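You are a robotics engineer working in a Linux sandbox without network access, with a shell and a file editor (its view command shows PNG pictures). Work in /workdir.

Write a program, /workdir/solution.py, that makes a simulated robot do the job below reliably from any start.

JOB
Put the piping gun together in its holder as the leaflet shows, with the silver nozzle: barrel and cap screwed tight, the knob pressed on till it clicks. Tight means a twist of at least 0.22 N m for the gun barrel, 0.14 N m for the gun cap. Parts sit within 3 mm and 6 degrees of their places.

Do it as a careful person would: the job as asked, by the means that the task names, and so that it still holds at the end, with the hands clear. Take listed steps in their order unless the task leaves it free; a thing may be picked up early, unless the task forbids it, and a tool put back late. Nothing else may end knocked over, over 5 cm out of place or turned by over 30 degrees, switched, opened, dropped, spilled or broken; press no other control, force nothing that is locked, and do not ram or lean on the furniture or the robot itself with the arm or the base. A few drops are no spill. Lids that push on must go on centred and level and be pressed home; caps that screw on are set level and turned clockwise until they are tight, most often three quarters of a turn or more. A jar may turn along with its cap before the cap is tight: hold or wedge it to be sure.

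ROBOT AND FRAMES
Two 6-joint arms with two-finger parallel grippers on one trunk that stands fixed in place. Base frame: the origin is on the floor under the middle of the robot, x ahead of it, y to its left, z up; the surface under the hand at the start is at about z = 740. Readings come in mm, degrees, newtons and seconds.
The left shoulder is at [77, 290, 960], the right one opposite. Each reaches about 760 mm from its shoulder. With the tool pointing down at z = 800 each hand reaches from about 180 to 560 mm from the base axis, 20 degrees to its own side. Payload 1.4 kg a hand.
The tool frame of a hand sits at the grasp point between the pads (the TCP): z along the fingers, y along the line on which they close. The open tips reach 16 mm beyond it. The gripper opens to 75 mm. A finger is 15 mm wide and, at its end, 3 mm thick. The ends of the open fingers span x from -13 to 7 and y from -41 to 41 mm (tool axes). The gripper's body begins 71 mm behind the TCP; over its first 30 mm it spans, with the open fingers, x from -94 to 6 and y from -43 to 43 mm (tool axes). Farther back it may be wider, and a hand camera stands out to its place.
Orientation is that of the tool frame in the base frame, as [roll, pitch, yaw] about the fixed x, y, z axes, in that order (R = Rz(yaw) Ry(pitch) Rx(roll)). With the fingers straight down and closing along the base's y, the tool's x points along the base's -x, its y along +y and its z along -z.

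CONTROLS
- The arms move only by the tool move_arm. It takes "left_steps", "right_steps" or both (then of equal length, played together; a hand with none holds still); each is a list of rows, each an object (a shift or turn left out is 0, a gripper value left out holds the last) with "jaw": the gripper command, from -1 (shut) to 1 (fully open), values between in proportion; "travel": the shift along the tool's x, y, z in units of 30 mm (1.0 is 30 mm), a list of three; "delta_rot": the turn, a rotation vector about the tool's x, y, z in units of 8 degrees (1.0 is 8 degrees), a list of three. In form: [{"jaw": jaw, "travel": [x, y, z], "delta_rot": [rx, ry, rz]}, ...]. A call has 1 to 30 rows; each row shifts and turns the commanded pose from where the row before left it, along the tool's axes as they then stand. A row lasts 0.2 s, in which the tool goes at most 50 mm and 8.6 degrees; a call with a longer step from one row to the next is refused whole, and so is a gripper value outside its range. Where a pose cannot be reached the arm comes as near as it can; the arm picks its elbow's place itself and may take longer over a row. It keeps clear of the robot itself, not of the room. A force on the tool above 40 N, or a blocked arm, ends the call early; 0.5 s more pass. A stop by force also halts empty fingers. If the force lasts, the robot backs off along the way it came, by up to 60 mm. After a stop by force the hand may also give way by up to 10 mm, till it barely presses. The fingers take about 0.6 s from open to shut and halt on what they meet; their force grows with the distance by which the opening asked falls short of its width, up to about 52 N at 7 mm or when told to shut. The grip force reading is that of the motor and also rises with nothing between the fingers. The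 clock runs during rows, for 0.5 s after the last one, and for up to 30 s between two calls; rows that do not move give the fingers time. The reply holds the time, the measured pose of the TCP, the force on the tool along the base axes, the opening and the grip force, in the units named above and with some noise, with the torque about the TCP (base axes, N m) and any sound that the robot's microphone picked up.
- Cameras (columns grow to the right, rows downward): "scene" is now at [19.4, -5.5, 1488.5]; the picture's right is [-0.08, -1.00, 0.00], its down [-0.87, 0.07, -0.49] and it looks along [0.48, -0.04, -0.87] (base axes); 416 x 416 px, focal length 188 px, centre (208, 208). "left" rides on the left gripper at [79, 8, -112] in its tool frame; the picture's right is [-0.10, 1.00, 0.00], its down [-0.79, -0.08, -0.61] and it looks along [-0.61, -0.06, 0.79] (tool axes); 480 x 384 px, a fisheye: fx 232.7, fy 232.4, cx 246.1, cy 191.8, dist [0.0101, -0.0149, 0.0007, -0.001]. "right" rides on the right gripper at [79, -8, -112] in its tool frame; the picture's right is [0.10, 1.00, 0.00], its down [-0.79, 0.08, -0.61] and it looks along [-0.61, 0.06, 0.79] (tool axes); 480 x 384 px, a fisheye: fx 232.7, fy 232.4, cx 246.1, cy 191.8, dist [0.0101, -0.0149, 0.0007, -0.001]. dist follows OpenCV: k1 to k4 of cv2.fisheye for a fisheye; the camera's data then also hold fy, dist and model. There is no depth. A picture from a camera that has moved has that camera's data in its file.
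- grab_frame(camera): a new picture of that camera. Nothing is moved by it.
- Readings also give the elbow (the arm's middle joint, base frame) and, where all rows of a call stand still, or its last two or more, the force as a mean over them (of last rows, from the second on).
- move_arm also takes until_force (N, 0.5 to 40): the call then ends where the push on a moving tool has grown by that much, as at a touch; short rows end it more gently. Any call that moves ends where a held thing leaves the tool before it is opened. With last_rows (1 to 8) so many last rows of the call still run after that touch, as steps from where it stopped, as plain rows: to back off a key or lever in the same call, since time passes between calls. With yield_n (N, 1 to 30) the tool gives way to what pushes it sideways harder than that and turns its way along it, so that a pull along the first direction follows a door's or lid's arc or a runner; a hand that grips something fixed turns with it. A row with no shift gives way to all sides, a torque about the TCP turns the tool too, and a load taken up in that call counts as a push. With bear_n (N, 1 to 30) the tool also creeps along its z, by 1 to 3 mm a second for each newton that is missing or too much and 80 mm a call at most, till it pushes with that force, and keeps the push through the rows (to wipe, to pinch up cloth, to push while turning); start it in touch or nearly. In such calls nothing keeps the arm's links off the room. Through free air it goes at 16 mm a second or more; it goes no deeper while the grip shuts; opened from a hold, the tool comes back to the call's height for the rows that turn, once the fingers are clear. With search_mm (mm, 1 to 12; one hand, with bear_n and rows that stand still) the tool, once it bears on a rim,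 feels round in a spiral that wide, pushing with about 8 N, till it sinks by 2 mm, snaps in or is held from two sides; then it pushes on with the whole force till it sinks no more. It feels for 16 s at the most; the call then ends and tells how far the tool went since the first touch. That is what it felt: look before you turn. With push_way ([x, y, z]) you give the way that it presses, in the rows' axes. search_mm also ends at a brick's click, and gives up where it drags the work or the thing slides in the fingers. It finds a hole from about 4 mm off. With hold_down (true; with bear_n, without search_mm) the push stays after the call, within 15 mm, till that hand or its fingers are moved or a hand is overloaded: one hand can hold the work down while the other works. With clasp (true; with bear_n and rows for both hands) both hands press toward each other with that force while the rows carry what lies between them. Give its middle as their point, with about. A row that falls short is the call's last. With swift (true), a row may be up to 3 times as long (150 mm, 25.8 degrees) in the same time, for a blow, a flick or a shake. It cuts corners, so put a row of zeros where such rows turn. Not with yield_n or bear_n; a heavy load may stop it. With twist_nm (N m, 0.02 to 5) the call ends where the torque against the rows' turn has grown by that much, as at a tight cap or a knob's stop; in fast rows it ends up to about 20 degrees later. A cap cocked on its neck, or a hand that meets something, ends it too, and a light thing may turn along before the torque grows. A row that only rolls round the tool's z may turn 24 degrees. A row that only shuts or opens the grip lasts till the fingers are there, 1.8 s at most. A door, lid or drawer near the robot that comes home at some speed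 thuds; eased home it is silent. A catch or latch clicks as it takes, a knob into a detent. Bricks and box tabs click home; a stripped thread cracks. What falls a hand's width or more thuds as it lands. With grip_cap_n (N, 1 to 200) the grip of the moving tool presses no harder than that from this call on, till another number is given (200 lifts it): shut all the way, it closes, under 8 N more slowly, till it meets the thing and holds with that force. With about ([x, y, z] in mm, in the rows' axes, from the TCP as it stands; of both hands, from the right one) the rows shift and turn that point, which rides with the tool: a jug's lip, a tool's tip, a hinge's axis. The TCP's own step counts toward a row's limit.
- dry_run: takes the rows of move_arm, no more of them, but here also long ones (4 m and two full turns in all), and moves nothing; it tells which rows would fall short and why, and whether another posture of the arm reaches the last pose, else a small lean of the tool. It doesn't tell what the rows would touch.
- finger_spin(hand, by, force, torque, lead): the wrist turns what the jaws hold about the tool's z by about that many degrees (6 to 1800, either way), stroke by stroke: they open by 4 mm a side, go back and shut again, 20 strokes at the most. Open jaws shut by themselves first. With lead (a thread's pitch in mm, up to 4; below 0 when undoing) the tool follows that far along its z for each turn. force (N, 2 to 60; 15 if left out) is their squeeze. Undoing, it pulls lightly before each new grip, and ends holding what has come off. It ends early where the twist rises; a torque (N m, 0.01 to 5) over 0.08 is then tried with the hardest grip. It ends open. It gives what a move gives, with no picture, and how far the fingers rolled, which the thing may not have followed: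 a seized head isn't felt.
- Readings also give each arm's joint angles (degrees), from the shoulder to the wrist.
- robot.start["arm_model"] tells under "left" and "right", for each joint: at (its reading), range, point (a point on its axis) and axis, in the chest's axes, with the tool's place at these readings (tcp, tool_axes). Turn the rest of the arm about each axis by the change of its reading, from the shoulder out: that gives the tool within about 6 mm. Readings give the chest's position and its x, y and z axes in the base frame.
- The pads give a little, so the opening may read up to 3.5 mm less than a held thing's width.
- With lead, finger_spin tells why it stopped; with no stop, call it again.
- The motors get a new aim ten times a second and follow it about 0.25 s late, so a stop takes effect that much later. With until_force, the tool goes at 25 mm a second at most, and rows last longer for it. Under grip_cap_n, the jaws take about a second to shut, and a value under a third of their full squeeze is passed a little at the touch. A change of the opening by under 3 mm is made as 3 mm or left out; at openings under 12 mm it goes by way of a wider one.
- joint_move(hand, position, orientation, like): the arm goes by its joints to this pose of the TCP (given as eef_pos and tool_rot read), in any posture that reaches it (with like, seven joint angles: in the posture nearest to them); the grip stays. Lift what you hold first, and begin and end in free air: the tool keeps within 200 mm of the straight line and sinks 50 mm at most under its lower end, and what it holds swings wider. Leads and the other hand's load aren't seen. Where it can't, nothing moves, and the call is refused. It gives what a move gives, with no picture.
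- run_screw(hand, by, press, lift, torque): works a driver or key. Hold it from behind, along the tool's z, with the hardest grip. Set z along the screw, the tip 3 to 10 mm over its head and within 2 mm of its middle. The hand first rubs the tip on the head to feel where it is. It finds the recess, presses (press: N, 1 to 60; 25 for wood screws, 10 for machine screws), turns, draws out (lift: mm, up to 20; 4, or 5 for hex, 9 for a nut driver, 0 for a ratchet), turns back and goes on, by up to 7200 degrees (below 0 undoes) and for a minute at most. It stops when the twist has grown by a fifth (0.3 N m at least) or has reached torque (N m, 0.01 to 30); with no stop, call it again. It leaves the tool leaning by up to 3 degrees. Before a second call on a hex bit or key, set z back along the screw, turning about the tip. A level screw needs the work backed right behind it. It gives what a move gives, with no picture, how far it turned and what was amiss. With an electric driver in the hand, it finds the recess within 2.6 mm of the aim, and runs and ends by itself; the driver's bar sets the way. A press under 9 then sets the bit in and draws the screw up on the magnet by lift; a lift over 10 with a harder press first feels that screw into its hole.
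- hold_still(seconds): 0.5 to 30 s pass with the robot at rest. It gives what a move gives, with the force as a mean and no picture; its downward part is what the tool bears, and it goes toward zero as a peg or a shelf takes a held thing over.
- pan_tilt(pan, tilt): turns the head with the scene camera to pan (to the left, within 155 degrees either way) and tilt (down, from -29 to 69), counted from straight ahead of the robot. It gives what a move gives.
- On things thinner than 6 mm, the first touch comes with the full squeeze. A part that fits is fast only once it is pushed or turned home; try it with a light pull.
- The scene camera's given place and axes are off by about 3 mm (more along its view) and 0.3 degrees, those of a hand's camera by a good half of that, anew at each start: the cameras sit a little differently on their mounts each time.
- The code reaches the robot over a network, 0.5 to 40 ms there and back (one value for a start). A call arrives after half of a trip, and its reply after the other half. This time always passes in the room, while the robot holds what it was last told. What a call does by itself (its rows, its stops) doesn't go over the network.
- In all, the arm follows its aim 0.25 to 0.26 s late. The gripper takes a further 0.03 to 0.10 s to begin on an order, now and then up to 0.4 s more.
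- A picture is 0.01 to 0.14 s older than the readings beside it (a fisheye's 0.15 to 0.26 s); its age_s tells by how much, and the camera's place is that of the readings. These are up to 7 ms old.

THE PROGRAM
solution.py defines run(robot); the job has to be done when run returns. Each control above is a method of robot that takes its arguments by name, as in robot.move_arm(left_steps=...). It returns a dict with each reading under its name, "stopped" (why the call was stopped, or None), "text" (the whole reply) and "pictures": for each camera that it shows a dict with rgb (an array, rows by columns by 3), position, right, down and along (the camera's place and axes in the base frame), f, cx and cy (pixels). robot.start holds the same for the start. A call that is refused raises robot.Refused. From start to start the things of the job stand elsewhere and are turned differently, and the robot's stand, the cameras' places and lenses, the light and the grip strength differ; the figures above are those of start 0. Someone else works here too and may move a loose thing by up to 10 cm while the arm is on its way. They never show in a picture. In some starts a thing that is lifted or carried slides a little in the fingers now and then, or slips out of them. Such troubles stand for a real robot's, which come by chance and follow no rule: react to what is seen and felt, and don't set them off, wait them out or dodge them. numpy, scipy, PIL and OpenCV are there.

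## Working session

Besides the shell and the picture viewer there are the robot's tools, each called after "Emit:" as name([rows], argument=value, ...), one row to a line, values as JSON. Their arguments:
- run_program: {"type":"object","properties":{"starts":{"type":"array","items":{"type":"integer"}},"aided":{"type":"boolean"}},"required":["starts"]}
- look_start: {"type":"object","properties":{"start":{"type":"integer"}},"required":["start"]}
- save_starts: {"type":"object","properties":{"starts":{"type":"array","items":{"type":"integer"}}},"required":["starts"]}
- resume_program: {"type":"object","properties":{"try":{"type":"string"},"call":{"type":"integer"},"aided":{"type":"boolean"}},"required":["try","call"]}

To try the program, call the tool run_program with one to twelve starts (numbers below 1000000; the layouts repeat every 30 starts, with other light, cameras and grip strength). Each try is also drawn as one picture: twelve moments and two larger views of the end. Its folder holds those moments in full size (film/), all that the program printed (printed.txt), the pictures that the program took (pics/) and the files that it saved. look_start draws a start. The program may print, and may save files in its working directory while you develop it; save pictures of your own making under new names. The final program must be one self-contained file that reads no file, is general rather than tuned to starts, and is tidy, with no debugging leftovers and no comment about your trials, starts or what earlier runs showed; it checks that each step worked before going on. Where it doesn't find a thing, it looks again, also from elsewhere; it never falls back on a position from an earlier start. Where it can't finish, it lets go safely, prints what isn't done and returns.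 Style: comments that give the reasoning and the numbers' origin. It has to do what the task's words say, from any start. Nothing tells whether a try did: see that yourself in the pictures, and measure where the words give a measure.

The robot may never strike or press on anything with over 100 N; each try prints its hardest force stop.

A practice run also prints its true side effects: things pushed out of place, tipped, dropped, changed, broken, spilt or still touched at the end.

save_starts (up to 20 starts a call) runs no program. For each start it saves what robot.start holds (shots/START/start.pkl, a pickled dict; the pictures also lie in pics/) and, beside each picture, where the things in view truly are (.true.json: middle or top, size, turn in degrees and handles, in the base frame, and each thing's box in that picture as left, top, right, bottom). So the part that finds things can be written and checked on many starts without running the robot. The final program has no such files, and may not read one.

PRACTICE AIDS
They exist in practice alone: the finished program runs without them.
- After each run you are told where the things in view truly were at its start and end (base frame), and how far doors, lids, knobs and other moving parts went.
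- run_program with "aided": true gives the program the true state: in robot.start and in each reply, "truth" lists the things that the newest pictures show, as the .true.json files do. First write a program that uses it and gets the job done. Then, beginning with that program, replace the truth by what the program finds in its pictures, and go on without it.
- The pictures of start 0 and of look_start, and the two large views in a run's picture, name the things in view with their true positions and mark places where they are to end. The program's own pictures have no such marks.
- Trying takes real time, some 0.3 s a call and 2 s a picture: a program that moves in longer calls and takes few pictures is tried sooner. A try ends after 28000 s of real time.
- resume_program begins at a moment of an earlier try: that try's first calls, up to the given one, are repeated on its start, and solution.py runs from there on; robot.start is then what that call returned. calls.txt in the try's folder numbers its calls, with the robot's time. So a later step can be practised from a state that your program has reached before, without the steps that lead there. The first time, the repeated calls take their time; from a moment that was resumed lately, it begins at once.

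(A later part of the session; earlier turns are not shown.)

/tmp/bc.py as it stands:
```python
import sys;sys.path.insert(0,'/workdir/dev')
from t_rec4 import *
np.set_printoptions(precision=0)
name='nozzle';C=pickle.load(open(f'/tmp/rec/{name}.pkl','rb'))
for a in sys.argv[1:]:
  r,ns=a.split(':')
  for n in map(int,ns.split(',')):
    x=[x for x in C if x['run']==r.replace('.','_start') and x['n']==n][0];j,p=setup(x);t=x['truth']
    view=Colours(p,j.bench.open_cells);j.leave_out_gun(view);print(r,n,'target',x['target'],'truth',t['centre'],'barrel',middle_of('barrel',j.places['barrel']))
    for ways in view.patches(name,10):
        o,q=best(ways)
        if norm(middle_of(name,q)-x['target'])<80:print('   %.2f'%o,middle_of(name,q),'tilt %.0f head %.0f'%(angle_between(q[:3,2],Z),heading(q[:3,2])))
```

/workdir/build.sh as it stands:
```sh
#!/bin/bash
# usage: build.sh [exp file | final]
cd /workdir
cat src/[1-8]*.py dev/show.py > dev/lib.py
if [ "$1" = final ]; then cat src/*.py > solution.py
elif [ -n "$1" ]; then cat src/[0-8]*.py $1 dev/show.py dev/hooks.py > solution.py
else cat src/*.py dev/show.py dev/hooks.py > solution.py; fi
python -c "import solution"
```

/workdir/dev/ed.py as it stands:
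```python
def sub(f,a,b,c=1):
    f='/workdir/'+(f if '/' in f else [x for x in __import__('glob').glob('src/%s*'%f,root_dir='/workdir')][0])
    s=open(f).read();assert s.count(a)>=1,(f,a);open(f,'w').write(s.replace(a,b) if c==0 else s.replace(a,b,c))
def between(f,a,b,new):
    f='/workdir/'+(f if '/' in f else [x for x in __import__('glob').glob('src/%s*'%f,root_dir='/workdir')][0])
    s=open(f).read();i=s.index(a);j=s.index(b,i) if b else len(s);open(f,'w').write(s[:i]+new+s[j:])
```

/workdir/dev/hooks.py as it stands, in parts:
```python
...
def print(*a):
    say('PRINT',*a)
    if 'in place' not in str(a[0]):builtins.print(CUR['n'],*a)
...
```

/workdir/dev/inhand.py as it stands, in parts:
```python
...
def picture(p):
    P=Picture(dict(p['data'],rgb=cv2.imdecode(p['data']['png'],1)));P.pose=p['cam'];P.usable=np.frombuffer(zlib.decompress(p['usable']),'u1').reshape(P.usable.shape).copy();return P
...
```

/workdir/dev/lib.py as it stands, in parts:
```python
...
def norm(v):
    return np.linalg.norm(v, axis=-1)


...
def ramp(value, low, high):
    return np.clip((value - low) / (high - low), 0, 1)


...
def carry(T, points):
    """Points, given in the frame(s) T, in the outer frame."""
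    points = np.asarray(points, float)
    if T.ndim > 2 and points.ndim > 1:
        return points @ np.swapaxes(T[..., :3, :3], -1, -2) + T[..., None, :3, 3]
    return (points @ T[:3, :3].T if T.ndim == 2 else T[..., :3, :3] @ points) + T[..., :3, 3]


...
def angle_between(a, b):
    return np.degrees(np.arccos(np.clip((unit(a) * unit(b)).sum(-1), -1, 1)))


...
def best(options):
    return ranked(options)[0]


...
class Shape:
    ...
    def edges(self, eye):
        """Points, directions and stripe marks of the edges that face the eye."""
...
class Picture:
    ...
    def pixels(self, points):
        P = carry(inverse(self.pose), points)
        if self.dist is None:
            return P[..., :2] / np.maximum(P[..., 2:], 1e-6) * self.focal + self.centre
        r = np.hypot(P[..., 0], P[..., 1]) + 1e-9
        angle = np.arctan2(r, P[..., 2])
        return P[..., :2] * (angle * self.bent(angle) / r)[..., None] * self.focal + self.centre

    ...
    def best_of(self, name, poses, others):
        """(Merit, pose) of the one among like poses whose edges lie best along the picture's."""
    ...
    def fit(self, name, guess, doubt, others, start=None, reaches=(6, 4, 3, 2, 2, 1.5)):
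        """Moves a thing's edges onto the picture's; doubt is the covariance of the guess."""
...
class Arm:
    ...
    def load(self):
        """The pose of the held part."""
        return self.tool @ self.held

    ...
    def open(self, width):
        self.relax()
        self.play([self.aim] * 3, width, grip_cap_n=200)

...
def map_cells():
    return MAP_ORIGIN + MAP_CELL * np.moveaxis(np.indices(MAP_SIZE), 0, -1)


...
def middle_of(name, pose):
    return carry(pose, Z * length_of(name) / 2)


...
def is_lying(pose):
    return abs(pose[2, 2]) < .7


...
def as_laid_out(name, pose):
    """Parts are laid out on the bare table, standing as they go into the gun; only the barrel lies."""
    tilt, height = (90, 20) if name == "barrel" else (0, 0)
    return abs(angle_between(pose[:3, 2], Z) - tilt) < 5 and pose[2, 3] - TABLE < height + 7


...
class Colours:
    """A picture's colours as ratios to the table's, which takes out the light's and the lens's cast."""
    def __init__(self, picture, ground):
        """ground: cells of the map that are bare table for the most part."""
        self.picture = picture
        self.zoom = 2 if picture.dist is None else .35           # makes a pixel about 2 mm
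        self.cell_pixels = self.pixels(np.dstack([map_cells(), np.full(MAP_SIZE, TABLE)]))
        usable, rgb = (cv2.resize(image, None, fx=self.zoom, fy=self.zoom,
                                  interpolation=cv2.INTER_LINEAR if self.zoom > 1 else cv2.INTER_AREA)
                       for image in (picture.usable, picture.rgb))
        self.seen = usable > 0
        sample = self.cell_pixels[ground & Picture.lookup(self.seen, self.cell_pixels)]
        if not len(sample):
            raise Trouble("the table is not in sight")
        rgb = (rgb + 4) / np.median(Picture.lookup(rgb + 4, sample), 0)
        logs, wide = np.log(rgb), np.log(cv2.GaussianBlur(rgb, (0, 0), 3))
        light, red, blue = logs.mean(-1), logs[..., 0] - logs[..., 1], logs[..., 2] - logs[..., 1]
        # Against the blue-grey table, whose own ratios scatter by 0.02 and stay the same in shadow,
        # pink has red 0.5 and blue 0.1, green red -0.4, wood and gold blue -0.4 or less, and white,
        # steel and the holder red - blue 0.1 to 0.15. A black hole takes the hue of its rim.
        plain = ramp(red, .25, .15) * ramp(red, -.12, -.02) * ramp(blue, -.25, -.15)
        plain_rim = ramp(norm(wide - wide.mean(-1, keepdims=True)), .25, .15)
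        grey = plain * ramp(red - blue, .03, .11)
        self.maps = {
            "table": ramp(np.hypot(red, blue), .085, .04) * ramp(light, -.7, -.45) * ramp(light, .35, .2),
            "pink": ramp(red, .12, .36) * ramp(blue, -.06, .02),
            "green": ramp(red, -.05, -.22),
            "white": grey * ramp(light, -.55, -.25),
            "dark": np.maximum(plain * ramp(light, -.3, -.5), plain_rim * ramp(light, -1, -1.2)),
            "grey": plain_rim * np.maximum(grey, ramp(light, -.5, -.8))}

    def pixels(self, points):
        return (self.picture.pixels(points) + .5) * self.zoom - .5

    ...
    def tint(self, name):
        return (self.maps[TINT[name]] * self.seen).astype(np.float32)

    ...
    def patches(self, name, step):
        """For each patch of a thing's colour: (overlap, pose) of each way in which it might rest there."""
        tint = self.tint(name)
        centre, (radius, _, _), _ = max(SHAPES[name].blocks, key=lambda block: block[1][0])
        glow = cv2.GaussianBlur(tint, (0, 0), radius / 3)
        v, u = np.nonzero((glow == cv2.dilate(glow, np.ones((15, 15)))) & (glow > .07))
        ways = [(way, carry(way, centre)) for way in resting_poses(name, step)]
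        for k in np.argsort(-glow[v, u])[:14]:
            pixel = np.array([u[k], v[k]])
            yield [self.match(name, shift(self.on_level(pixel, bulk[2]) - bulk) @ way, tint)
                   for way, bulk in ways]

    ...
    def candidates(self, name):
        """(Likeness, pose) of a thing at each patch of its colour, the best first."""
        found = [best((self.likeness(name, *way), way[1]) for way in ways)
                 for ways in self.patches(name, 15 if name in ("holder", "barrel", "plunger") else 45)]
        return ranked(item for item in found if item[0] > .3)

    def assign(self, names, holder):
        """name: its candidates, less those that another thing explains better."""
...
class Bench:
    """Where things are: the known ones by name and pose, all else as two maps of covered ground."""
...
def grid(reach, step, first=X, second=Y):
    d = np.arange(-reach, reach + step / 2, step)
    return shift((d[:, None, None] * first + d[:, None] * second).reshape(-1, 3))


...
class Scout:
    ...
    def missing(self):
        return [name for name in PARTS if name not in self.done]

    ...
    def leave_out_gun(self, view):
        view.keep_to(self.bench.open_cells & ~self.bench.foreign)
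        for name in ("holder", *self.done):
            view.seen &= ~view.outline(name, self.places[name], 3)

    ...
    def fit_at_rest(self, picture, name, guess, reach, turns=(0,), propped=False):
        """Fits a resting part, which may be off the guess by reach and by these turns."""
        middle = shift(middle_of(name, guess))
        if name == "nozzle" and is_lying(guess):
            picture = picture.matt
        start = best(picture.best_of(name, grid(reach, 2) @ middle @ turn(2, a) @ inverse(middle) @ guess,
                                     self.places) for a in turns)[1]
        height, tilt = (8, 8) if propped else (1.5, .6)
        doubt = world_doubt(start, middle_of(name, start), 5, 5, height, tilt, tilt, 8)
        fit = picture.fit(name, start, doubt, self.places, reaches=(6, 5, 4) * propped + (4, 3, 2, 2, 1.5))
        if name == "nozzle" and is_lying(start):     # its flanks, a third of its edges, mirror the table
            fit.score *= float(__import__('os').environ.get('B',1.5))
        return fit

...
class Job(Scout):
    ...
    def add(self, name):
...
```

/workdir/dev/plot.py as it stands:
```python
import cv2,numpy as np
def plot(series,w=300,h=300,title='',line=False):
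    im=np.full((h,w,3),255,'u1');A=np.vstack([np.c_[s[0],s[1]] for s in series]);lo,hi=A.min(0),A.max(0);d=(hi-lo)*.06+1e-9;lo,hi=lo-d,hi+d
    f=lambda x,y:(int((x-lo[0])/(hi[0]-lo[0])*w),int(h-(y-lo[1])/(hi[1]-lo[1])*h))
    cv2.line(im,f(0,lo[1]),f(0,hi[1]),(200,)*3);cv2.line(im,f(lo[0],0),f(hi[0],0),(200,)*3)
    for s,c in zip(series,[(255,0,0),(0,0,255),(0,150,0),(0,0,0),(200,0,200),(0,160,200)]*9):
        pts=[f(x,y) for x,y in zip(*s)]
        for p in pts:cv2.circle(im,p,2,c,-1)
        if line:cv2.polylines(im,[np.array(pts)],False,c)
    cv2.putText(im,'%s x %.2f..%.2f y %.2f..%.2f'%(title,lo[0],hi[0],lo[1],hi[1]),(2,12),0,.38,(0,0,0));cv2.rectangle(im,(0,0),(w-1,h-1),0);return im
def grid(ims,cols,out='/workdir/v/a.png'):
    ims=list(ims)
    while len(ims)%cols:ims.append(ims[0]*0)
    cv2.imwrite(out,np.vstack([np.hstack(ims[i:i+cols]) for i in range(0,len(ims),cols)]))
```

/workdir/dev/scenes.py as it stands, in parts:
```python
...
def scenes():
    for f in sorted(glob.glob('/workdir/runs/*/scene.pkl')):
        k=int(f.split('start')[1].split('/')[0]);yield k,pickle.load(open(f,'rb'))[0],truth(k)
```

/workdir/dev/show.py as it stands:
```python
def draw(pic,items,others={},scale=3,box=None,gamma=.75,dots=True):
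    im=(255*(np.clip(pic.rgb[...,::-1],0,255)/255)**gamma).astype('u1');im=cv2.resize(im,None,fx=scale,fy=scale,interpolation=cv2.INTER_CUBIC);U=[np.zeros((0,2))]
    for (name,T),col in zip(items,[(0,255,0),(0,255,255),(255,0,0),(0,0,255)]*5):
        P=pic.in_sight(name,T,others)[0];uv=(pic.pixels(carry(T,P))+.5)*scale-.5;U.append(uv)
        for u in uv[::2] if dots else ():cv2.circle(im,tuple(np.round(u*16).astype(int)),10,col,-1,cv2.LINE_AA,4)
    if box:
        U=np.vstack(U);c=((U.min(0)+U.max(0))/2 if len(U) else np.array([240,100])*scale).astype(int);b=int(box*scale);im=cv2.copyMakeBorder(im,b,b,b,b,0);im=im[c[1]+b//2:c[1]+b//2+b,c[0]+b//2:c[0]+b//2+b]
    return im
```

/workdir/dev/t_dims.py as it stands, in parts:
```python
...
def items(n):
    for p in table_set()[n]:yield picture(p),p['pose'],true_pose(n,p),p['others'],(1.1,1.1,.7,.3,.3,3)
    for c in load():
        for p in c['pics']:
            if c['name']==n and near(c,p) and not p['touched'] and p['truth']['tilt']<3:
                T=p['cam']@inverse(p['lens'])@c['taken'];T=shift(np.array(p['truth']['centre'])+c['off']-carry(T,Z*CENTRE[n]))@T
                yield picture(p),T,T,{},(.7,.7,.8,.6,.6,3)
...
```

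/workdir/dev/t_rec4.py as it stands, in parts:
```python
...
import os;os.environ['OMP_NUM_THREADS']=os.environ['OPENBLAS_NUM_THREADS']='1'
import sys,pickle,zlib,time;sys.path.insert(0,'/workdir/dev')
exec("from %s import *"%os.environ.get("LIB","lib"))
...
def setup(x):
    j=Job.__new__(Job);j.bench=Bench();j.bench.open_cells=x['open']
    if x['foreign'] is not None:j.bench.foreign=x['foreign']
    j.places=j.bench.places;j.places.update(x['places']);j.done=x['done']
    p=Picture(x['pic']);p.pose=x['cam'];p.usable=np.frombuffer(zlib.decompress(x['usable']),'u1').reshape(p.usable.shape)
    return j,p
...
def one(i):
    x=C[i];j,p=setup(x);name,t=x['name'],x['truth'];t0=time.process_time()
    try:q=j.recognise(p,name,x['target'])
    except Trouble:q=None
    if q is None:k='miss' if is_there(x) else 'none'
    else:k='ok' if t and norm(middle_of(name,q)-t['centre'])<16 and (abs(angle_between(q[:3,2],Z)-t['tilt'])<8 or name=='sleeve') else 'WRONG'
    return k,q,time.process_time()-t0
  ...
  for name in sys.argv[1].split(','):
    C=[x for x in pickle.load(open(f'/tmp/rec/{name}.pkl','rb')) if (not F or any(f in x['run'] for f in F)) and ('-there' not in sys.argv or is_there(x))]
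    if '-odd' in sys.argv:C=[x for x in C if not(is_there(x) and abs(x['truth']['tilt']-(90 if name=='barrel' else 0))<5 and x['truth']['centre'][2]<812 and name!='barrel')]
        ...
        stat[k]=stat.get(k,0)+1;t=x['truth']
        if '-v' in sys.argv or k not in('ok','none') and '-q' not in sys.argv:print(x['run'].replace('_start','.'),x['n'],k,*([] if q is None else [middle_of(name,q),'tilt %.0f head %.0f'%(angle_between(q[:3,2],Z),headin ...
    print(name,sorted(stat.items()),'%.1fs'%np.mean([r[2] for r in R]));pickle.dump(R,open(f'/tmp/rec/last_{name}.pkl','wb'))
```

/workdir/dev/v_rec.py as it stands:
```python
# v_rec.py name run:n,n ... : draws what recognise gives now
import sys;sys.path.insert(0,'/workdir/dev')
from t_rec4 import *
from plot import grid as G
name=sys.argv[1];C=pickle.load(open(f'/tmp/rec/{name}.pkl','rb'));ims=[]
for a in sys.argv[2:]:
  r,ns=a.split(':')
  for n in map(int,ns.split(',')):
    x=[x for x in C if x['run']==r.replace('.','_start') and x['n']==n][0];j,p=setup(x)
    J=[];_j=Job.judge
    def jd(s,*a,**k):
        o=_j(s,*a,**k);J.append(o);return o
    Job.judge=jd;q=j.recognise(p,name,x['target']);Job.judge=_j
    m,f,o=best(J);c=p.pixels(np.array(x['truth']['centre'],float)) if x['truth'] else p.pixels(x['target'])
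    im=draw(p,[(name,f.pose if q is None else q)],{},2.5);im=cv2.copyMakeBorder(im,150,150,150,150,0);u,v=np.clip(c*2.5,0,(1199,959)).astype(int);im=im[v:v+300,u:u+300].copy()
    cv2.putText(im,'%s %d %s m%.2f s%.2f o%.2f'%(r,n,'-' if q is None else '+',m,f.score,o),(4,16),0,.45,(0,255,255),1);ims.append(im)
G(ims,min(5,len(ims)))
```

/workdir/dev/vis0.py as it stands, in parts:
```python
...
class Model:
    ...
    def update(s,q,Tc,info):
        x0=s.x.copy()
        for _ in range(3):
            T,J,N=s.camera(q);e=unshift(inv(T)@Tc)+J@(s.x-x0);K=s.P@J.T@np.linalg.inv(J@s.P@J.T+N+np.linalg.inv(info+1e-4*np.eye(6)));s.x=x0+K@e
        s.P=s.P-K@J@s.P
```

```bash
cd /workdir && PYTHONPATH=dev python - <<'E' || exit
from ed import *
sub('60','''        glow = cv2.GaussianBlur(tint, (0, 0), radius / 3)
        v, u = np.nonzero((glow == cv2.dilate(glow, np.ones((15, 15)))) & (glow > .07))
''','''        # Less the glow of its surroundings, or a small patch would be lost beside a large one.
        glow = cv2.GaussianBlur(tint, (0, 0), radius / 3) - float(__import__('os').environ.get('D',.7)) * cv2.GaussianBlur(tint, (0, 0), radius * .7)
        v, u = np.nonzero((glow == cv2.dilate(glow, np.ones((15, 15)))) & (glow > .04))
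''')
sub('80','''        if name == "nozzle" and is_lying(guess):
''','''        if name == "nozzle" and guess[2, 2] < float(__import__('os').environ.get('U',.7)):
''')
E
./build.sh; python /tmp/bc.py 057.368:203,209,257,262,270,212; for e in "V=200,11 B=1.2" "V=200,11 B=1 U=2" "V=300,11 B=1"; do echo $e; env $e python dev/t_rec4.py nozzle -there -odd -q;  python dev/seg.py nozzle; done
```

```text
057.368 203 target [459. -98. 756.] truth [459, -96, 752] barrel [531. -66. 760.]
057.368 209 target [ 459. -105.  752.] truth [459, -96, 752] barrel [531. -66. 760.]
057.368 257 target [ 467. -103.  752.] truth [459, -96, 752] barrel [531. -66. 760.]
057.368 262 target [ 467. -103.  752.] truth [459, -96, 752] barrel [531. -66. 760.]
   0.78 [ 515. -106.  752.] tilt 67 head 120
   0.95 [449. -89. 752.] tilt 67 head 40
057.368 270 target [ 467. -103.  752.] truth [459, -96, 752] barrel [531. -66. 760.]
057.368 212 target [ 459. -105.  752.] truth [459, -96, 752] barrel [531. -66. 760.]
V=200,11 B=1.2
nozzle [('WRONG', 2), ('miss', 16), ('ok', 176)] 0.9s
031.140 68 [ 1. -1. -0.]  136- . . . .
032.67 68 [-1.  2. -0.]  134- . . . .
035.217 68 [-3. -4. -0.]  153- .
035.239 68 [ 2. -1. -0.]  162- .
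035.239 180 [1. 1. 0.]  . 239(8,113)
037.234 180 [ 1.  6. -1.]  . . 181- .
045.310 68 [ 4.  2. -0.]  . . . . . . . . . . . . . 218- . 234(6,5) . 249- .
046.310 68 [ 4.  1. -0.]  . 116(5,3)
049.338 68 [ 3. -1.  0.]  . . . . . . . 192(10,103) . . . . . . . . . . 273(9,111) . . 301(11,110) . . . .
049.338 180 [ 4. -0. -1.]  352(6,113) .
057.368 67 [-0. -2.  0.]  203- . 209- . . . 257- . . 270- . 279- . 301- 327- 330- . 342-
good 171 bad 7 none 16
V=200,11 B=1 U=2
nozzle [('WRONG', 1), ('miss', 26), ('ok', 167)] 1.0s
031.140 68 [ 1. -1. -0.]  136- . . . .
032.67 68 [-1.  2. -0.]  134- . . 143- .
035.217 68 [-3. -4. -0.]  153- .
035.239 68 [ 2. -1. -0.]  162- .
037.234 180 [ 1.  6. -1.]  . . 181- .
045.310 68 [ 5.  1. -0.]  . . . . . 153(7,4) . 169- . . 188- . 203(6,4) 218- 221- 234(7,9) . 249- .
049.338 68 [ 3. -1.  0.]  . . . . . . . 192- . . . . . . . . . . 273- . . 301- . . . .
049.341 66 [-5.  3. -1.]  180- .
057.368 67 [-0. -2.  0.]  203- . 209- . . . 257- . . 270- . 279- 298- 301- 327- 330- 339- 342-
good 165 bad 3 none 26
V=300,11 B=1
nozzle [('WRONG', 3), ('miss', 16), ('ok', 175)] 0.9s
031.140 68 [ 2. -0. -0.]  136(8,19) . . . .
032.67 68 [1. 2. 0.]  134- . . . .
035.217 68 [-3. -4. -0.]  153- .
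035.239 68 [ 2. -1. -0.]  162- .
045.310 68 [ 4.  2. -0.]  113(5,5) . . . . 153(10,3) . 169- . . . . 203(8,3) 218- . 234(5,4) 237(10,3) 249- .
046.310 68 [ 4.  1. -0.]  . 116(7,3)
049.338 68 [ 3. -1. -0.]  . . . . . . . 192(11,103) . . . . . . . . . . 273(9,111) . . 301- . . . .
057.368 67 [-0. -2.  0.]  203- . 209- . . . 257- . . 270- . 279- . 301- 327- 330- . 342-
good 169 bad 9 none 16
```

```bash
cd /workdir && cat > /tmp/bc2.py <<'E'
import sys;sys.path.insert(0,'/workdir/dev')
from t_rec4 import *
from plot import grid as G
name='nozzle';C=pickle.load(open(f'/tmp/rec/{name}.pkl','rb'));ims=[]
for a in sys.argv[1:]:
  r,ns=a.split(':')
  for n in map(int,ns.split(',')):
    x=[x for x in C if x['run']==r.replace('.','_start') and x['n']==n][0];j,p=setup(x);t=x['truth']
    view=Colours(p,j.bench.open_cells);j.leave_out_gun(view);tint=view.tint(name)
    im=cv2.resize(np.dstack([view.seen*.5,tint,tint]),None,fx=2.86,fy=2.86,interpolation=cv2.INTER_NEAREST);im=(im*255).astype('u1')
    for ways in view.patches(name,30):
        o,q=best(ways);cv2.circle(im,tuple(p.pixels(middle_of(name,q)).astype(int)),4,(0,0,255),-1)
    ims.append(im[:270,:480])
G(ims,3)
E
python /tmp/bc2.py 057.368:203,209,257 049.338:192,273 032.67:134
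```

```text
(no output)
```

View /workdir/v/a.png

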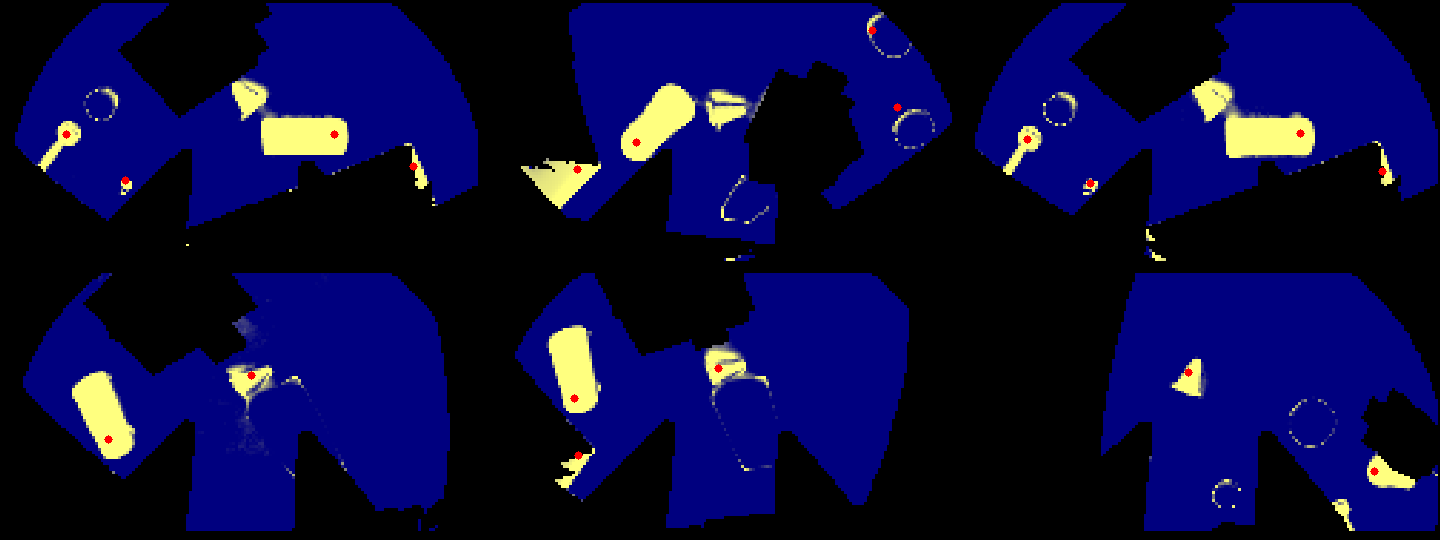

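```bash
cd /workdir && cat > dev/mkscene.py <<'E'
# head pictures of aided runs, with what was sought
import sys,glob,pickle,os
import numpy as np
TRUE=dict(collar='gun collar',nozzle='round nozzle',barrel='gun barrel',plunger='gun plunger',cap='gun cap',sleeve='dose sleeve',knob='gun knob')
out=[]
for d in sorted(glob.glob('/workdir/runs/0[3-9]*')):
    if not os.path.exists(d+'/log.pkl'):continue
    D=pickle.load(open(d+'/log.pkl','rb'));r=d.split('/')[-1]
    R=[x for x in D['log'] if x['kind']=='rec' and 'done' in x];seen=set()
    for n,pic in D['pics'].items():
        t=pic['truth'];t=t['things'] if isinstance(t,dict) else t
        if pic['camera']!='scene' or not t:continue
        x=[x for x in R if x['n']>n]
        if not x or n<20:continue
        x=x[0];T={k:y for k,v in TRUE.items() for y in t if y['name']==v};name=x['name']
        if name not in T:continue
        y=T[name];odd=abs(y['tilt']-(90 if name=='barrel' else 0))>5
        key=(name,tuple(y['centre']))
        if key in seen or not(odd or name in('collar','nozzle')):continue
        seen.add(key)
        out.append(dict(run=r,n=n,name=name,odd=odd,pic={k:v for k,v in pic.items() if k!='truth'},T=T,places=x['places'],done=x['done'],open=D['bench']['open_cells'],foreign=D['bench'].get('foreign')))
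pickle.dump(out,open('/tmp/rec/scenes.pkl','wb'));print(len(out),sum(x['odd'] for x in out))
E
python dev/mkscene.py
cat > dev/t_scene.py <<'E'
from t_rec4 import *
C=pickle.load(open('/tmp/rec/scenes.pkl','rb'))
def one(i):
    x=C[i];j=Job.__new__(Job);j.bench=Bench();j.bench.open_cells=x['open']
    if x['foreign'] is not None:j.bench.foreign=x['foreign']
    j.places=j.bench.places;j.places.update({k:v for k,v in x['places'].items() if k=='holder' or k in x['done']});j.done=x['done']
    view=Colours(Picture(x['pic']),norm((map_cells()-(420,0))/(220,330))<1);j.leave_out_gun(view)
    F=view.assign(j.missing(),j.places['holder']);out={}
    for name in j.missing():
        if name in x['T']:
            d=[norm((middle_of(name,q)-x['T'][name]['centre'])[:2]) for _,q in F.get(name,[])]
            out[name]=next((k for k,e in enumerate(d) if e<(40 if name=='plunger' else 25)),9)
    return out
with Pool(2) as P:R=P.map(one,range(len(C)),1)
stat={}
for x,r in zip(C,R):
    for name,k in r.items():
        y=x['T'][name];odd=abs(y['tilt']-(90 if name=='barrel' else 0))>5
        stat.setdefault((odd,name),[0,0,0])[min(k,2)]+=1
        if k and '-v' in sys.argv:print(x['run'],x['n'],name,k,y['centre'],y['tilt'])
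for odd in(0,1):print('odd' if odd else 'laid',{n:v for (o,n),v in stat.items() if o==odd})
E
time LIB=lib_old python dev/t_scene.py
```

```text
337 127
laid {'collar': [114, 0, 2], 'nozzle': [215, 0, 2], 'barrel': [262, 0, 0], 'plunger': [264, 0, 0], 'cap': [305, 0, 0], 'sleeve': [295, 0, 0], 'knob': [316, 0, 0]}
odd {'plunger': [8, 10, 23], 'cap': [1, 0, 0], 'sleeve': [7, 0, 3], 'knob': [20, 0, 1], 'nozzle': [42, 1, 2], 'collar': [7, 0, 2], 'barrel': [2, 0, 0]}
real	3m20.353s
user	6m26.877s
sys	0m6.615s
```

```bash
cd /workdir && sed -i "s/40 if name=='plunger' else 25/85 if name=='plunger' else 25/" dev/t_scene.py && PYTHONPATH=dev python - <<'E' || exit
from ed import *
between('60','''        # Less the glow of its surroundings''','''        ways = [(way, carry(way, centre))''','''        # Less the glow of its surroundings, or a small patch would be lost beside a large one.
        glow = cv2.GaussianBlur(tint, (0, 0), radius / 5) - .6 * cv2.GaussianBlur(tint, (0, 0), radius / 2)
        v, u = np.nonzero((glow == cv2.dilate(glow, np.ones((13, 13)))) & (glow > .07))
''')
E
./build.sh; python /tmp/bc.py 057.368:203,209,257,262,270,212; LIB=lib_old python dev/t_scene.py -v;  python dev/t_scene.py -v
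```

```text
057.368 203 target [459. -98. 756.] truth [459, -96, 752] barrel [531. -66. 760.]
   0.88 [451. -97. 752.] tilt 67 head 20
   0.92 [450. -95. 752.] tilt 67 head 10
057.368 209 target [ 459. -105.  752.] truth [459, -96, 752] barrel [531. -66. 760.]
   0.91 [ 459. -108.  752.] tilt 67 head 0
057.368 257 target [ 467. -103.  752.] truth [459, -96, 752] barrel [531. -66. 760.]
   0.84 [449. -93. 752.] tilt 67 head 10
   0.91 [459. -98. 752.] tilt 67 head 140
057.368 262 target [ 467. -103.  752.] truth [459, -96, 752] barrel [531. -66. 760.]
   0.76 [ 510. -106.  752.] tilt 67 head 110
   0.95 [449. -89. 752.] tilt 67 head 40
057.368 270 target [ 467. -103.  752.] truth [459, -96, 752] barrel [531. -66. 760.]
   0.83 [451. -97. 752.] tilt 67 head 20
   0.92 [ 457. -100.  752.] tilt 67 head 130
057.368 212 target [ 459. -105.  752.] truth [459, -96, 752] barrel [531. -66. 760.]
   0.81 [ 452. -100.  752.] tilt 67 head 0
   0.93 [449. -98. 752.] tilt 67 head 20
031_start145 513 nozzle 9 [386.0, -1.0, 799.0] 0
035_start223 141 nozzle 9 [239.0, -258.0, 17.0] 0
035_start239 153 nozzle 1 [317.0, 114.0, 752.0] 68
037_start234 274 nozzle 9 [686.0, 253.0, 757.0] 180
045_start309 156 nozzle 9 [424.0, 147.0, 752.0] 68
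049_start336 761 sleeve 9 [539.0, -25.0, 752.0] 90
049_start336 886 knob 9 [-17.0, -132.0, 157.0] 90
049_start337 956 sleeve 9 [466.0, -79.0, 752.0] 90
049_start342 504 plunger 9 [399.0, -380.0, 12.0] 95
056_start358 80 collar 9 [386.0, -94.0, 809.0] 26
056_start359 80 collar 9 [396.0, 123.0, 811.0] 0
056_start361 78 collar 9 [369.0, 31.0, 811.0] 0
056_start363 78 collar 9 [382.0, 44.0, 808.0] 20
056_start366 658 sleeve 9 [532.0, 8.0, 751.0] 180
laid {'collar': [114, 0, 2], 'nozzle': [215, 0, 2], 'barrel': [262, 0, 0], 'plunger': [264, 0, 0], 'cap': [305, 0, 0], 'sleeve': [295, 0, 0], 'knob': [316, 0, 0]}
odd {'plunger': [40, 0, 1], 'cap': [1, 0, 0], 'sleeve': [7, 0, 3], 'knob': [20, 0, 1], 'nozzle': [42, 1, 2], 'collar': [7, 0, 2], 'barrel': [2, 0, 0]}
031_start140 48 nozzle 9 [453.0, -200.0, 752.0] 68
031_start140 71 nozzle 9 [453.0, -200.0, 752.0] 68
031_start140 115 nozzle 9 [453.0, -200.0, 752.0] 68
031_start145 513 nozzle 9 [386.0, -1.0, 799.0] 0
032_start140 142 nozzle 9 [326.0, -170.0, 752.0] 68
035_start223 141 nozzle 9 [239.0, -258.0, 17.0] 0
037_start234 274 nozzle 9 [686.0, 253.0, 757.0] 180
049_start336 761 sleeve 9 [539.0, -25.0, 752.0] 90
049_start336 886 knob 9 [-17.0, -132.0, 157.0] 90
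049_start337 956 sleeve 9 [466.0, -79.0, 752.0] 90
049_start342 504 plunger 9 [399.0, -380.0, 12.0] 95
056_start358 50 nozzle 1 [345.0, -41.0, 757.0] 0
056_start358 80 collar 9 [386.0, -94.0, 809.0] 26
056_start358 80 nozzle 1 [345.0, -41.0, 757.0] 0
056_start359 80 collar 9 [396.0, 123.0, 811.0] 0
056_start361 78 collar 9 [369.0, 31.0, 811.0] 0
056_start363 78 collar 9 [382.0, 44.0, 808.0] 20
056_start366 658 sleeve 9 [532.0, 8.0, 751.0] 180
laid {'collar': [114, 0, 2], 'nozzle': [213, 2, 2], 'barrel': [262, 0, 0], 'plunger': [264, 0, 0], 'cap': [305, 0, 0], 'sleeve': [295, 0, 0], 'knob': [316, 0, 0]}
odd {'plunger': [40, 0, 1], 'cap': [1, 0, 0], 'sleeve': [7, 0, 3], 'knob': [20, 0, 1], 'nozzle': [40, 0, 5], 'collar': [7, 0, 2], 'barrel': [2, 0, 0]}
```

```bash
cd /workdir && cat > /tmp/sc.py <<'E'
import sys;sys.path.insert(0,'/workdir/dev')
from t_rec4 import *
from plot import grid as G
np.set_printoptions(precision=0)
C=pickle.load(open('/tmp/rec/scenes.pkl','rb'));A=[];B=[];name=sys.argv[1]
for a in sys.argv[2:]:
    r,n=a.split(':');x=[x for x in C if x['run']==r.replace('.','_start') and x['n']==int(n)][0]
    j=Job.__new__(Job);j.bench=Bench();j.bench.open_cells=x['open']
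    if x['foreign'] is not None:j.bench.foreign=x['foreign']
    j.places=j.bench.places;j.places.update({k:v for k,v in x['places'].items() if k=='holder' or k in x['done']});j.done=x['done']
    view=Colours(Picture(x['pic']),norm((map_cells()-(420,0))/(220,330))<1);j.leave_out_gun(view)
    t=np.array(x['T'][name]['centre'],float);print(a,t,x['T'][name]['tilt'],len(list(view.patches(name,90))))
    for s,q in view.candidates(name)[:6]:print('   %.2f'%s,middle_of(name,q),'tilt %.0f'%angle_between(q[:3,2],Z),'<<' if norm(middle_of(name,q)-t)<25 else '')
    u,v=view.pixels(t).astype(int);im=cv2.resize(view.picture.rgb,None,fx=2,fy=2)[v-30:v+30,u-30:u+30,::-1].astype('u1');A.append(cv2.resize(im,(240,240),interpolation=cv2.INTER_CUBIC))
    m=(np.dstack([view.seen*.5,view.tint(name),view.tint(name)])*255).astype('u1')[v-30:v+30,u-30:u+30];B.append(cv2.resize(m,(240,240),interpolation=cv2.INTER_NEAREST))
G(A+B,len(A))
E
python /tmp/sc.py nozzle 031.140:48 032.140:142 056.358:50 035.239:153 045.309:156
```

```text
031.140:48 [ 453. -200.  752.] 68 14
   0.68 [164. 481. 756.] tilt 0 
   0.65 [573.  12. 752.] tilt 67 
   0.62 [301. 437. 756.] tilt 0 
   0.61 [416. 560. 752.] tilt 67 
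   0.58 [519. 532. 752.] tilt 67 
   0.55 [ 254. -128.  756.] tilt 180 
032.140:142 [ 326. -170.  752.] 68 14
   0.65 [164. 480. 756.] tilt 0 
   0.65 [572.  10. 752.] tilt 67 
   0.60 [415. 561. 752.] tilt 67 
   0.58 [520. 532. 752.] tilt 67 
   0.57 [320. 435. 752.] tilt 67 
   0.55 [ 254. -127.  756.] tilt 180 
056.358:50 [345. -41. 757.] 0 14
   0.65 [307. 375. 756.] tilt 0 
   0.59 [ 406. -392.  756.] tilt 180 
   0.57 [181. 393. 752.] tilt 67 
   0.55 [453.   2. 752.] tilt 67 
   0.55 [ 409. -388.  752.] tilt 67 
   0.54 [472.  58. 752.] tilt 67 
035.239:153 [317. 114. 752.] 68 14
   0.65 [168. 472. 756.] tilt 0 
   0.65 [268. 176. 756.] tilt 180 
   0.57 [322. 106. 752.] tilt 67 <<
   0.55 [263. 174. 752.] tilt 67 
   0.55 [468.  -3. 752.] tilt 67 
   0.55 [480.  61. 756.] tilt 180 
045.309:156 [424. 147. 752.] 68 14
   0.66 [607.  46. 756.] tilt 180 
   0.60 [433. 150. 752.] tilt 67 <<
   0.55 [358. 224. 752.] tilt 67 
   0.54 [373. 296. 752.] tilt 67 
   0.48 [319. 741. 752.] tilt 67 
   0.32 [448. 312. 752.] tilt 67 
```

View /workdir/v/a.png

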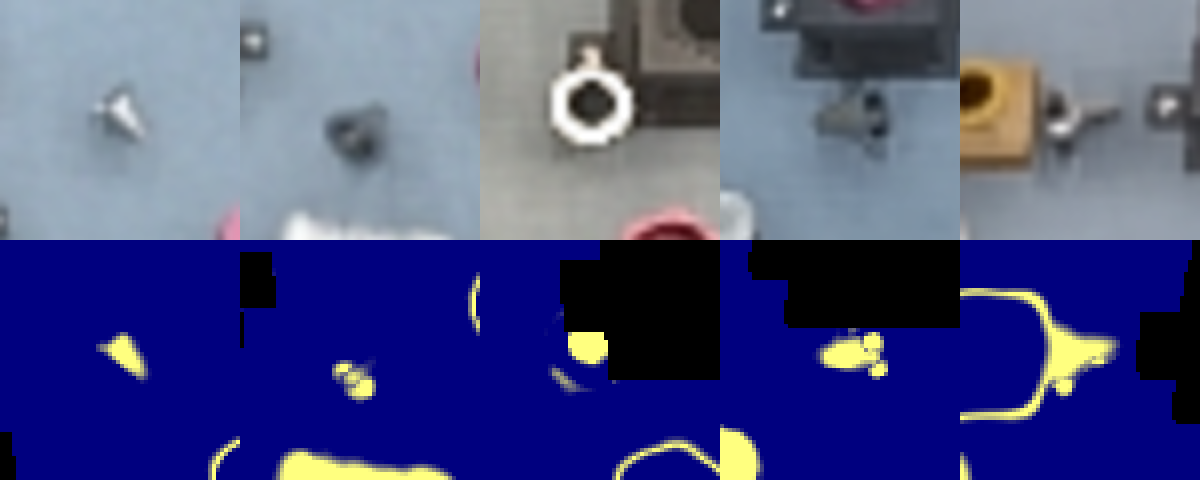

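```bash
cd /workdir && PYTHONPATH=dev python - <<'E' || exit
from ed import *
sub('60','[:14]','[:24]')
sub('60','''        rgb = (rgb + 4) / np.median(''','''        glare = ramp(rgb.min(-1), 225, 245)                      # overexposed, so its hue is lost
        rgb = (rgb + 4) / np.median(''')
sub('60','''grey = plain * ramp(red - blue, .03, .11)''','''grey = np.maximum(plain * ramp(red - blue, .03, .11), glare)''')
E
./build.sh; time python dev/t_scene.py -v
```

```text
031_start145 513 nozzle 9 [386.0, -1.0, 799.0] 0
032_start140 142 nozzle 6 [326.0, -170.0, 752.0] 68
035_start223 141 nozzle 9 [239.0, -258.0, 17.0] 0
037_start234 274 nozzle 9 [686.0, 253.0, 757.0] 180
049_start336 761 sleeve 9 [539.0, -25.0, 752.0] 90
049_start336 886 knob 9 [-17.0, -132.0, 157.0] 90
049_start337 956 sleeve 9 [466.0, -79.0, 752.0] 90
049_start342 504 plunger 9 [399.0, -380.0, 12.0] 95
056_start358 80 collar 9 [386.0, -94.0, 809.0] 26
056_start359 80 collar 9 [396.0, 123.0, 811.0] 0
056_start361 78 collar 9 [369.0, 31.0, 811.0] 0
056_start363 78 collar 9 [382.0, 44.0, 808.0] 20
056_start366 658 sleeve 9 [532.0, 8.0, 751.0] 180
laid {'collar': [114, 0, 2], 'nozzle': [215, 0, 2], 'barrel': [262, 0, 0], 'plunger': [264, 0, 0], 'cap': [305, 0, 0], 'sleeve': [295, 0, 0], 'knob': [316, 0, 0]}
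odd {'plunger': [40, 0, 1], 'cap': [1, 0, 0], 'sleeve': [7, 0, 3], 'knob': [20, 0, 1], 'nozzle': [43, 0, 2], 'collar': [7, 0, 2], 'barrel': [2, 0, 0]}
real	5m57.458s
user	11m35.252s
sys	0m8.964s
```

```bash
cd /workdir && for e in "V=200,11 B=1.2" "V=200,11 B=1.3 U=2"; do echo $e; env $e python dev/t_rec4.py nozzle -there -odd -q;  python dev/seg.py nozzle; done; V=200,11 B=1.2 python dev/v_rec.py nozzle 049.338:192,273,301,352 032.67:134 031.140:136 035.217:153 035.239:162,239 045.310:218,234,249 037.234:181
```

```text
V=200,11 B=1.2
nozzle [('WRONG', 2), ('miss', 7), ('ok', 185)] 0.9s
031.140 68 [ 2. -1. -0.]  136(4,7) . . . .
032.67 68 [-1.  2. -0.]  134- . . . .
035.217 68 [-3. -4. -1.]  153- .
035.239 68 [ 2. -1. -0.]  162- .
035.239 180 [1. 1. 0.]  . 239(8,113)
037.234 180 [ 1.  6. -1.]  . . 181- .
045.310 68 [ 4.  2. -0.]  . . . . . . . . . . . . . 218- . 234(6,5) . 249- .
046.310 68 [ 4.  1. -0.]  . 116(5,3)
049.338 68 [ 3. -1.  0.]  . . . . . . . 192(10,103) . . . . . . . . . . 273(9,111) . . . . . . .
049.338 180 [ 4. -0. -1.]  352(6,113) .
057.368 67 [-1. -1.  0.]  . . . . . . . . . . . . . . 327- . . .
good 180 bad 7 none 7
V=200,11 B=1.3 U=2
nozzle [('WRONG', 6), ('miss', 4), ('ok', 184)] 0.8s
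031.140 68 [ 2. -1. -0.]  136(4,7) . . . .
032.67 68 [-1.  2. -0.]  134- . . . .
035.239 180 [1. 1. 0.]  . 239(8,113)
036.239 180 [0. 1. 0.]  . . 247(7,113) .
037.234 180 [ 1.  6. -1.]  . . 181- .
038.239 180 [ 1.  1. -0.]  . 196(5,113) .
039.239 180 [ 1. -0.  0.]  . 196(6,113)
045.310 68 [ 4.  2. -0.]  . . . . . . . . . . . . . 218- . 234(6,5) . 249- .
046.310 68 [ 4.  1. -0.]  . 116(5,3)
049.338 68 [ 3. -1.  0.]  . . . . . . . 192(10,103) . . . . . . . . . . 273(9,111) . . . . . . .
049.338 180 False  352(99,99) 355(99,99)
good 179 bad 11 none 4
```

View /workdir/v/a.png

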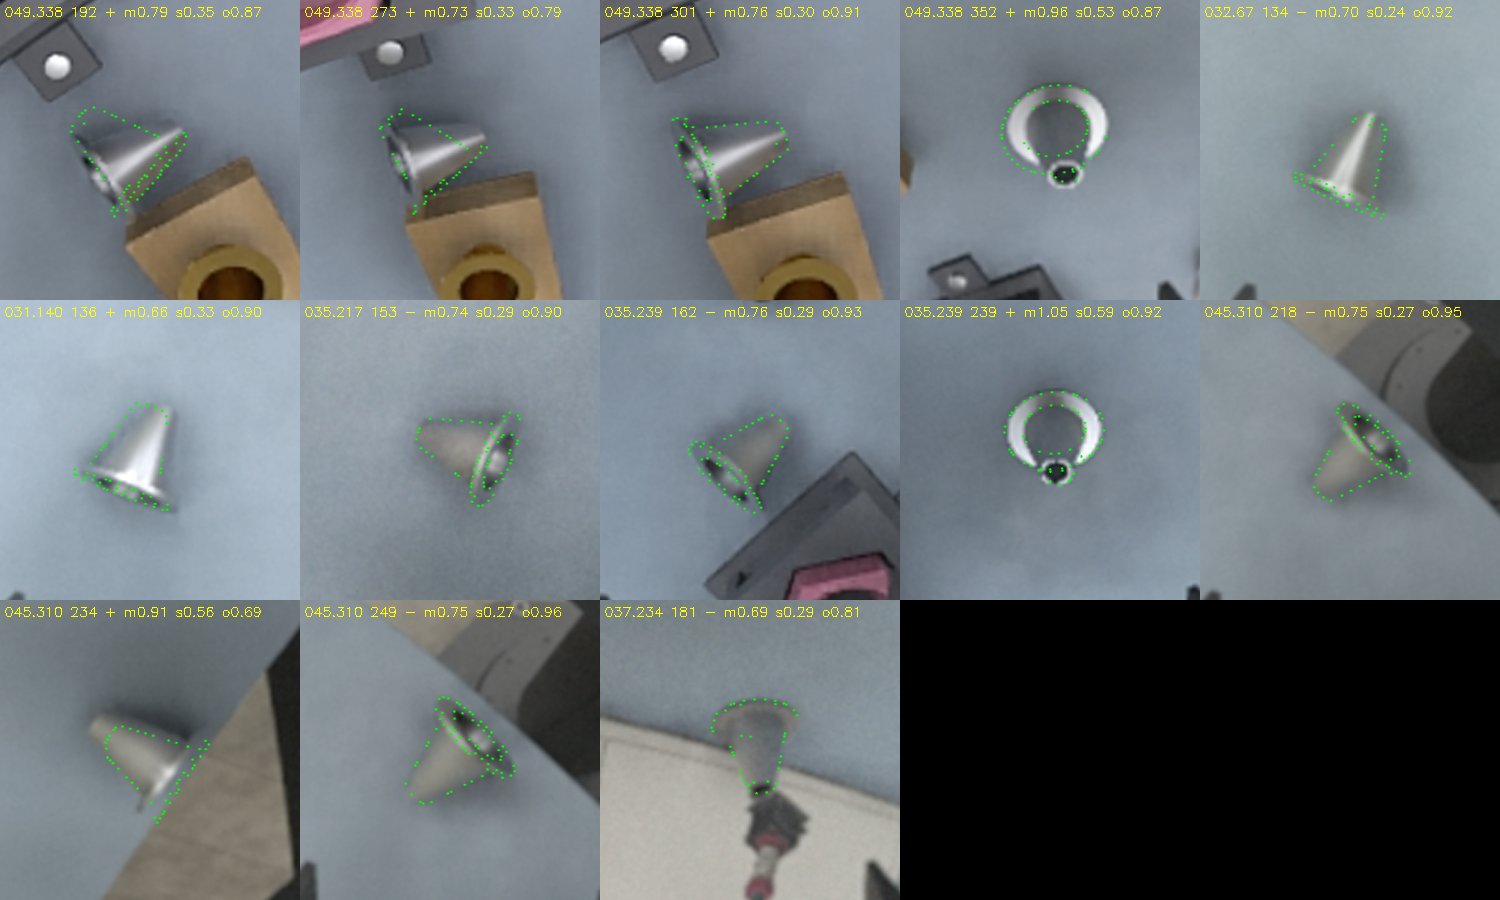

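```bash
cd /workdir && PYTHONPATH=dev python - <<'E' || exit
from ed import *
between('40','''    @cached_property
    def matt''','''    def best_of''','''    @cached_property
    def matt(self):
        """The picture with its hues brought out and its gleams cut off, which would pass for edges."""
        hue, light = 200 * np.log((self.rgb[..., 0] + 4) / (self.rgb[..., 2] + 4)), self.rgb.mean(-1)
        other = copy(self)
        other.rgb = np.dstack([hue, hue, np.minimum(light, cv2.medianBlur(light.astype(np.uint8), 41))])
        vars(other).pop("grain", None)
        return other

''')
between('80','''        if name == "nozzle" and guess[2, 2]''','''        start = best(picture.best_of(name, grid(reach''','''        gleams = name == "nozzle" and guess[2, 2] < .7       # a fallen nozzle shows its cone, a mirror
        picture = picture.matt if gleams else picture
''')
between('80','''        if name == "nozzle" and is_lying(start):''','''        return fit
''','''        fit.score *= 1.3 if gleams else 1                    # its far flank looks just like the table
''')
E
./build.sh; python dev/t_rec4.py nozzle -there -odd -q;  python dev/seg.py nozzle;  timeout 450 python dev/t_rec4.py nozzle,cap,sleeve,knob -q
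```

```text
nozzle [('miss', 3), ('ok', 191)] 0.8s
031.140 68 [ 2. -1. -0.]  136(4,7) . . . .
032.67 68 [-1.  2. -0.]  134- . . . .
045.310 68 [ 4.  2. -0.]  . . . . . . . . . . . . . 218- . 234(6,5) . 249- .
046.310 68 [ 4.  1. -0.]  . 116(5,3)
049.338 68 [ 3. -1.  0.]  . . . . . . . 192(10,103) . . . . . . . . . . 273(9,111) . . . . . . .
good 186 bad 5 none 3
nozzle [('WRONG', 42), ('miss', 4), ('none', 102), ('ok', 287)] 0.7s
cap [('WRONG', 4), ('ok', 82)] 0.5s
sleeve [('none', 1), ('ok', 96)] 0.4s
knob [('WRONG', 1), ('miss', 1), ('none', 18), ('ok', 116)] 1.0s
```

```bash
cd /workdir && cat > /tmp/wr.py <<'E'
import sys;sys.path.insert(0,'/workdir/dev')
from t_rec4 import *
name=sys.argv[1];C=pickle.load(open(f'/tmp/rec/{name}.pkl','rb'));R=pickle.load(open(f'/tmp/rec/last_{name}.pkl','rb'));assert len(C)==len(R)
S={}
for x,(k,q,_) in zip(C,R):
    if k=='WRONG':S.setdefault(x['run'].replace('_start','.'),[]).append('%d%s'%(x['n'],'L' if as_laid_out(name,q) else ''))
print(' '.join('%s:%s'%(k,','.join(v)) for k,v in S.items()))
E
for n in nozzle cap knob; do python /tmp/wr.py $n; done
sed -i "s/c=p.pixels(np.array(x\['truth'\]\['centre'\],float)) if x\['truth'\] else p.pixels(x\['target'\])/c=p.pixels(middle_of(name,f.pose if q is None else q))/" dev/v_rec.py
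python dev/v_rec.py nozzle $(python /tmp/wr.py nozzle | tr -d L | python -c "
import sys
print(' '.join(a.split(':')[0]+':'+','.join(a.split(':')[1].split(',')[::2]) for a in sys.stdin.read().split()))")
```

```text
031.132:118 031.140:124 031.145:456,527,530,541,550 032.140:154,157,160,163 034.201:132 035.223:193,227,239,270,276,313,380,383,389,432,463,466,475 035.234:210,325,337,355 035.239:218,221,292,295 038.239:224,227,251,254 039.239:255,258,315,318 049.343:151
031.132:583,586,589,592
049.345:827
```

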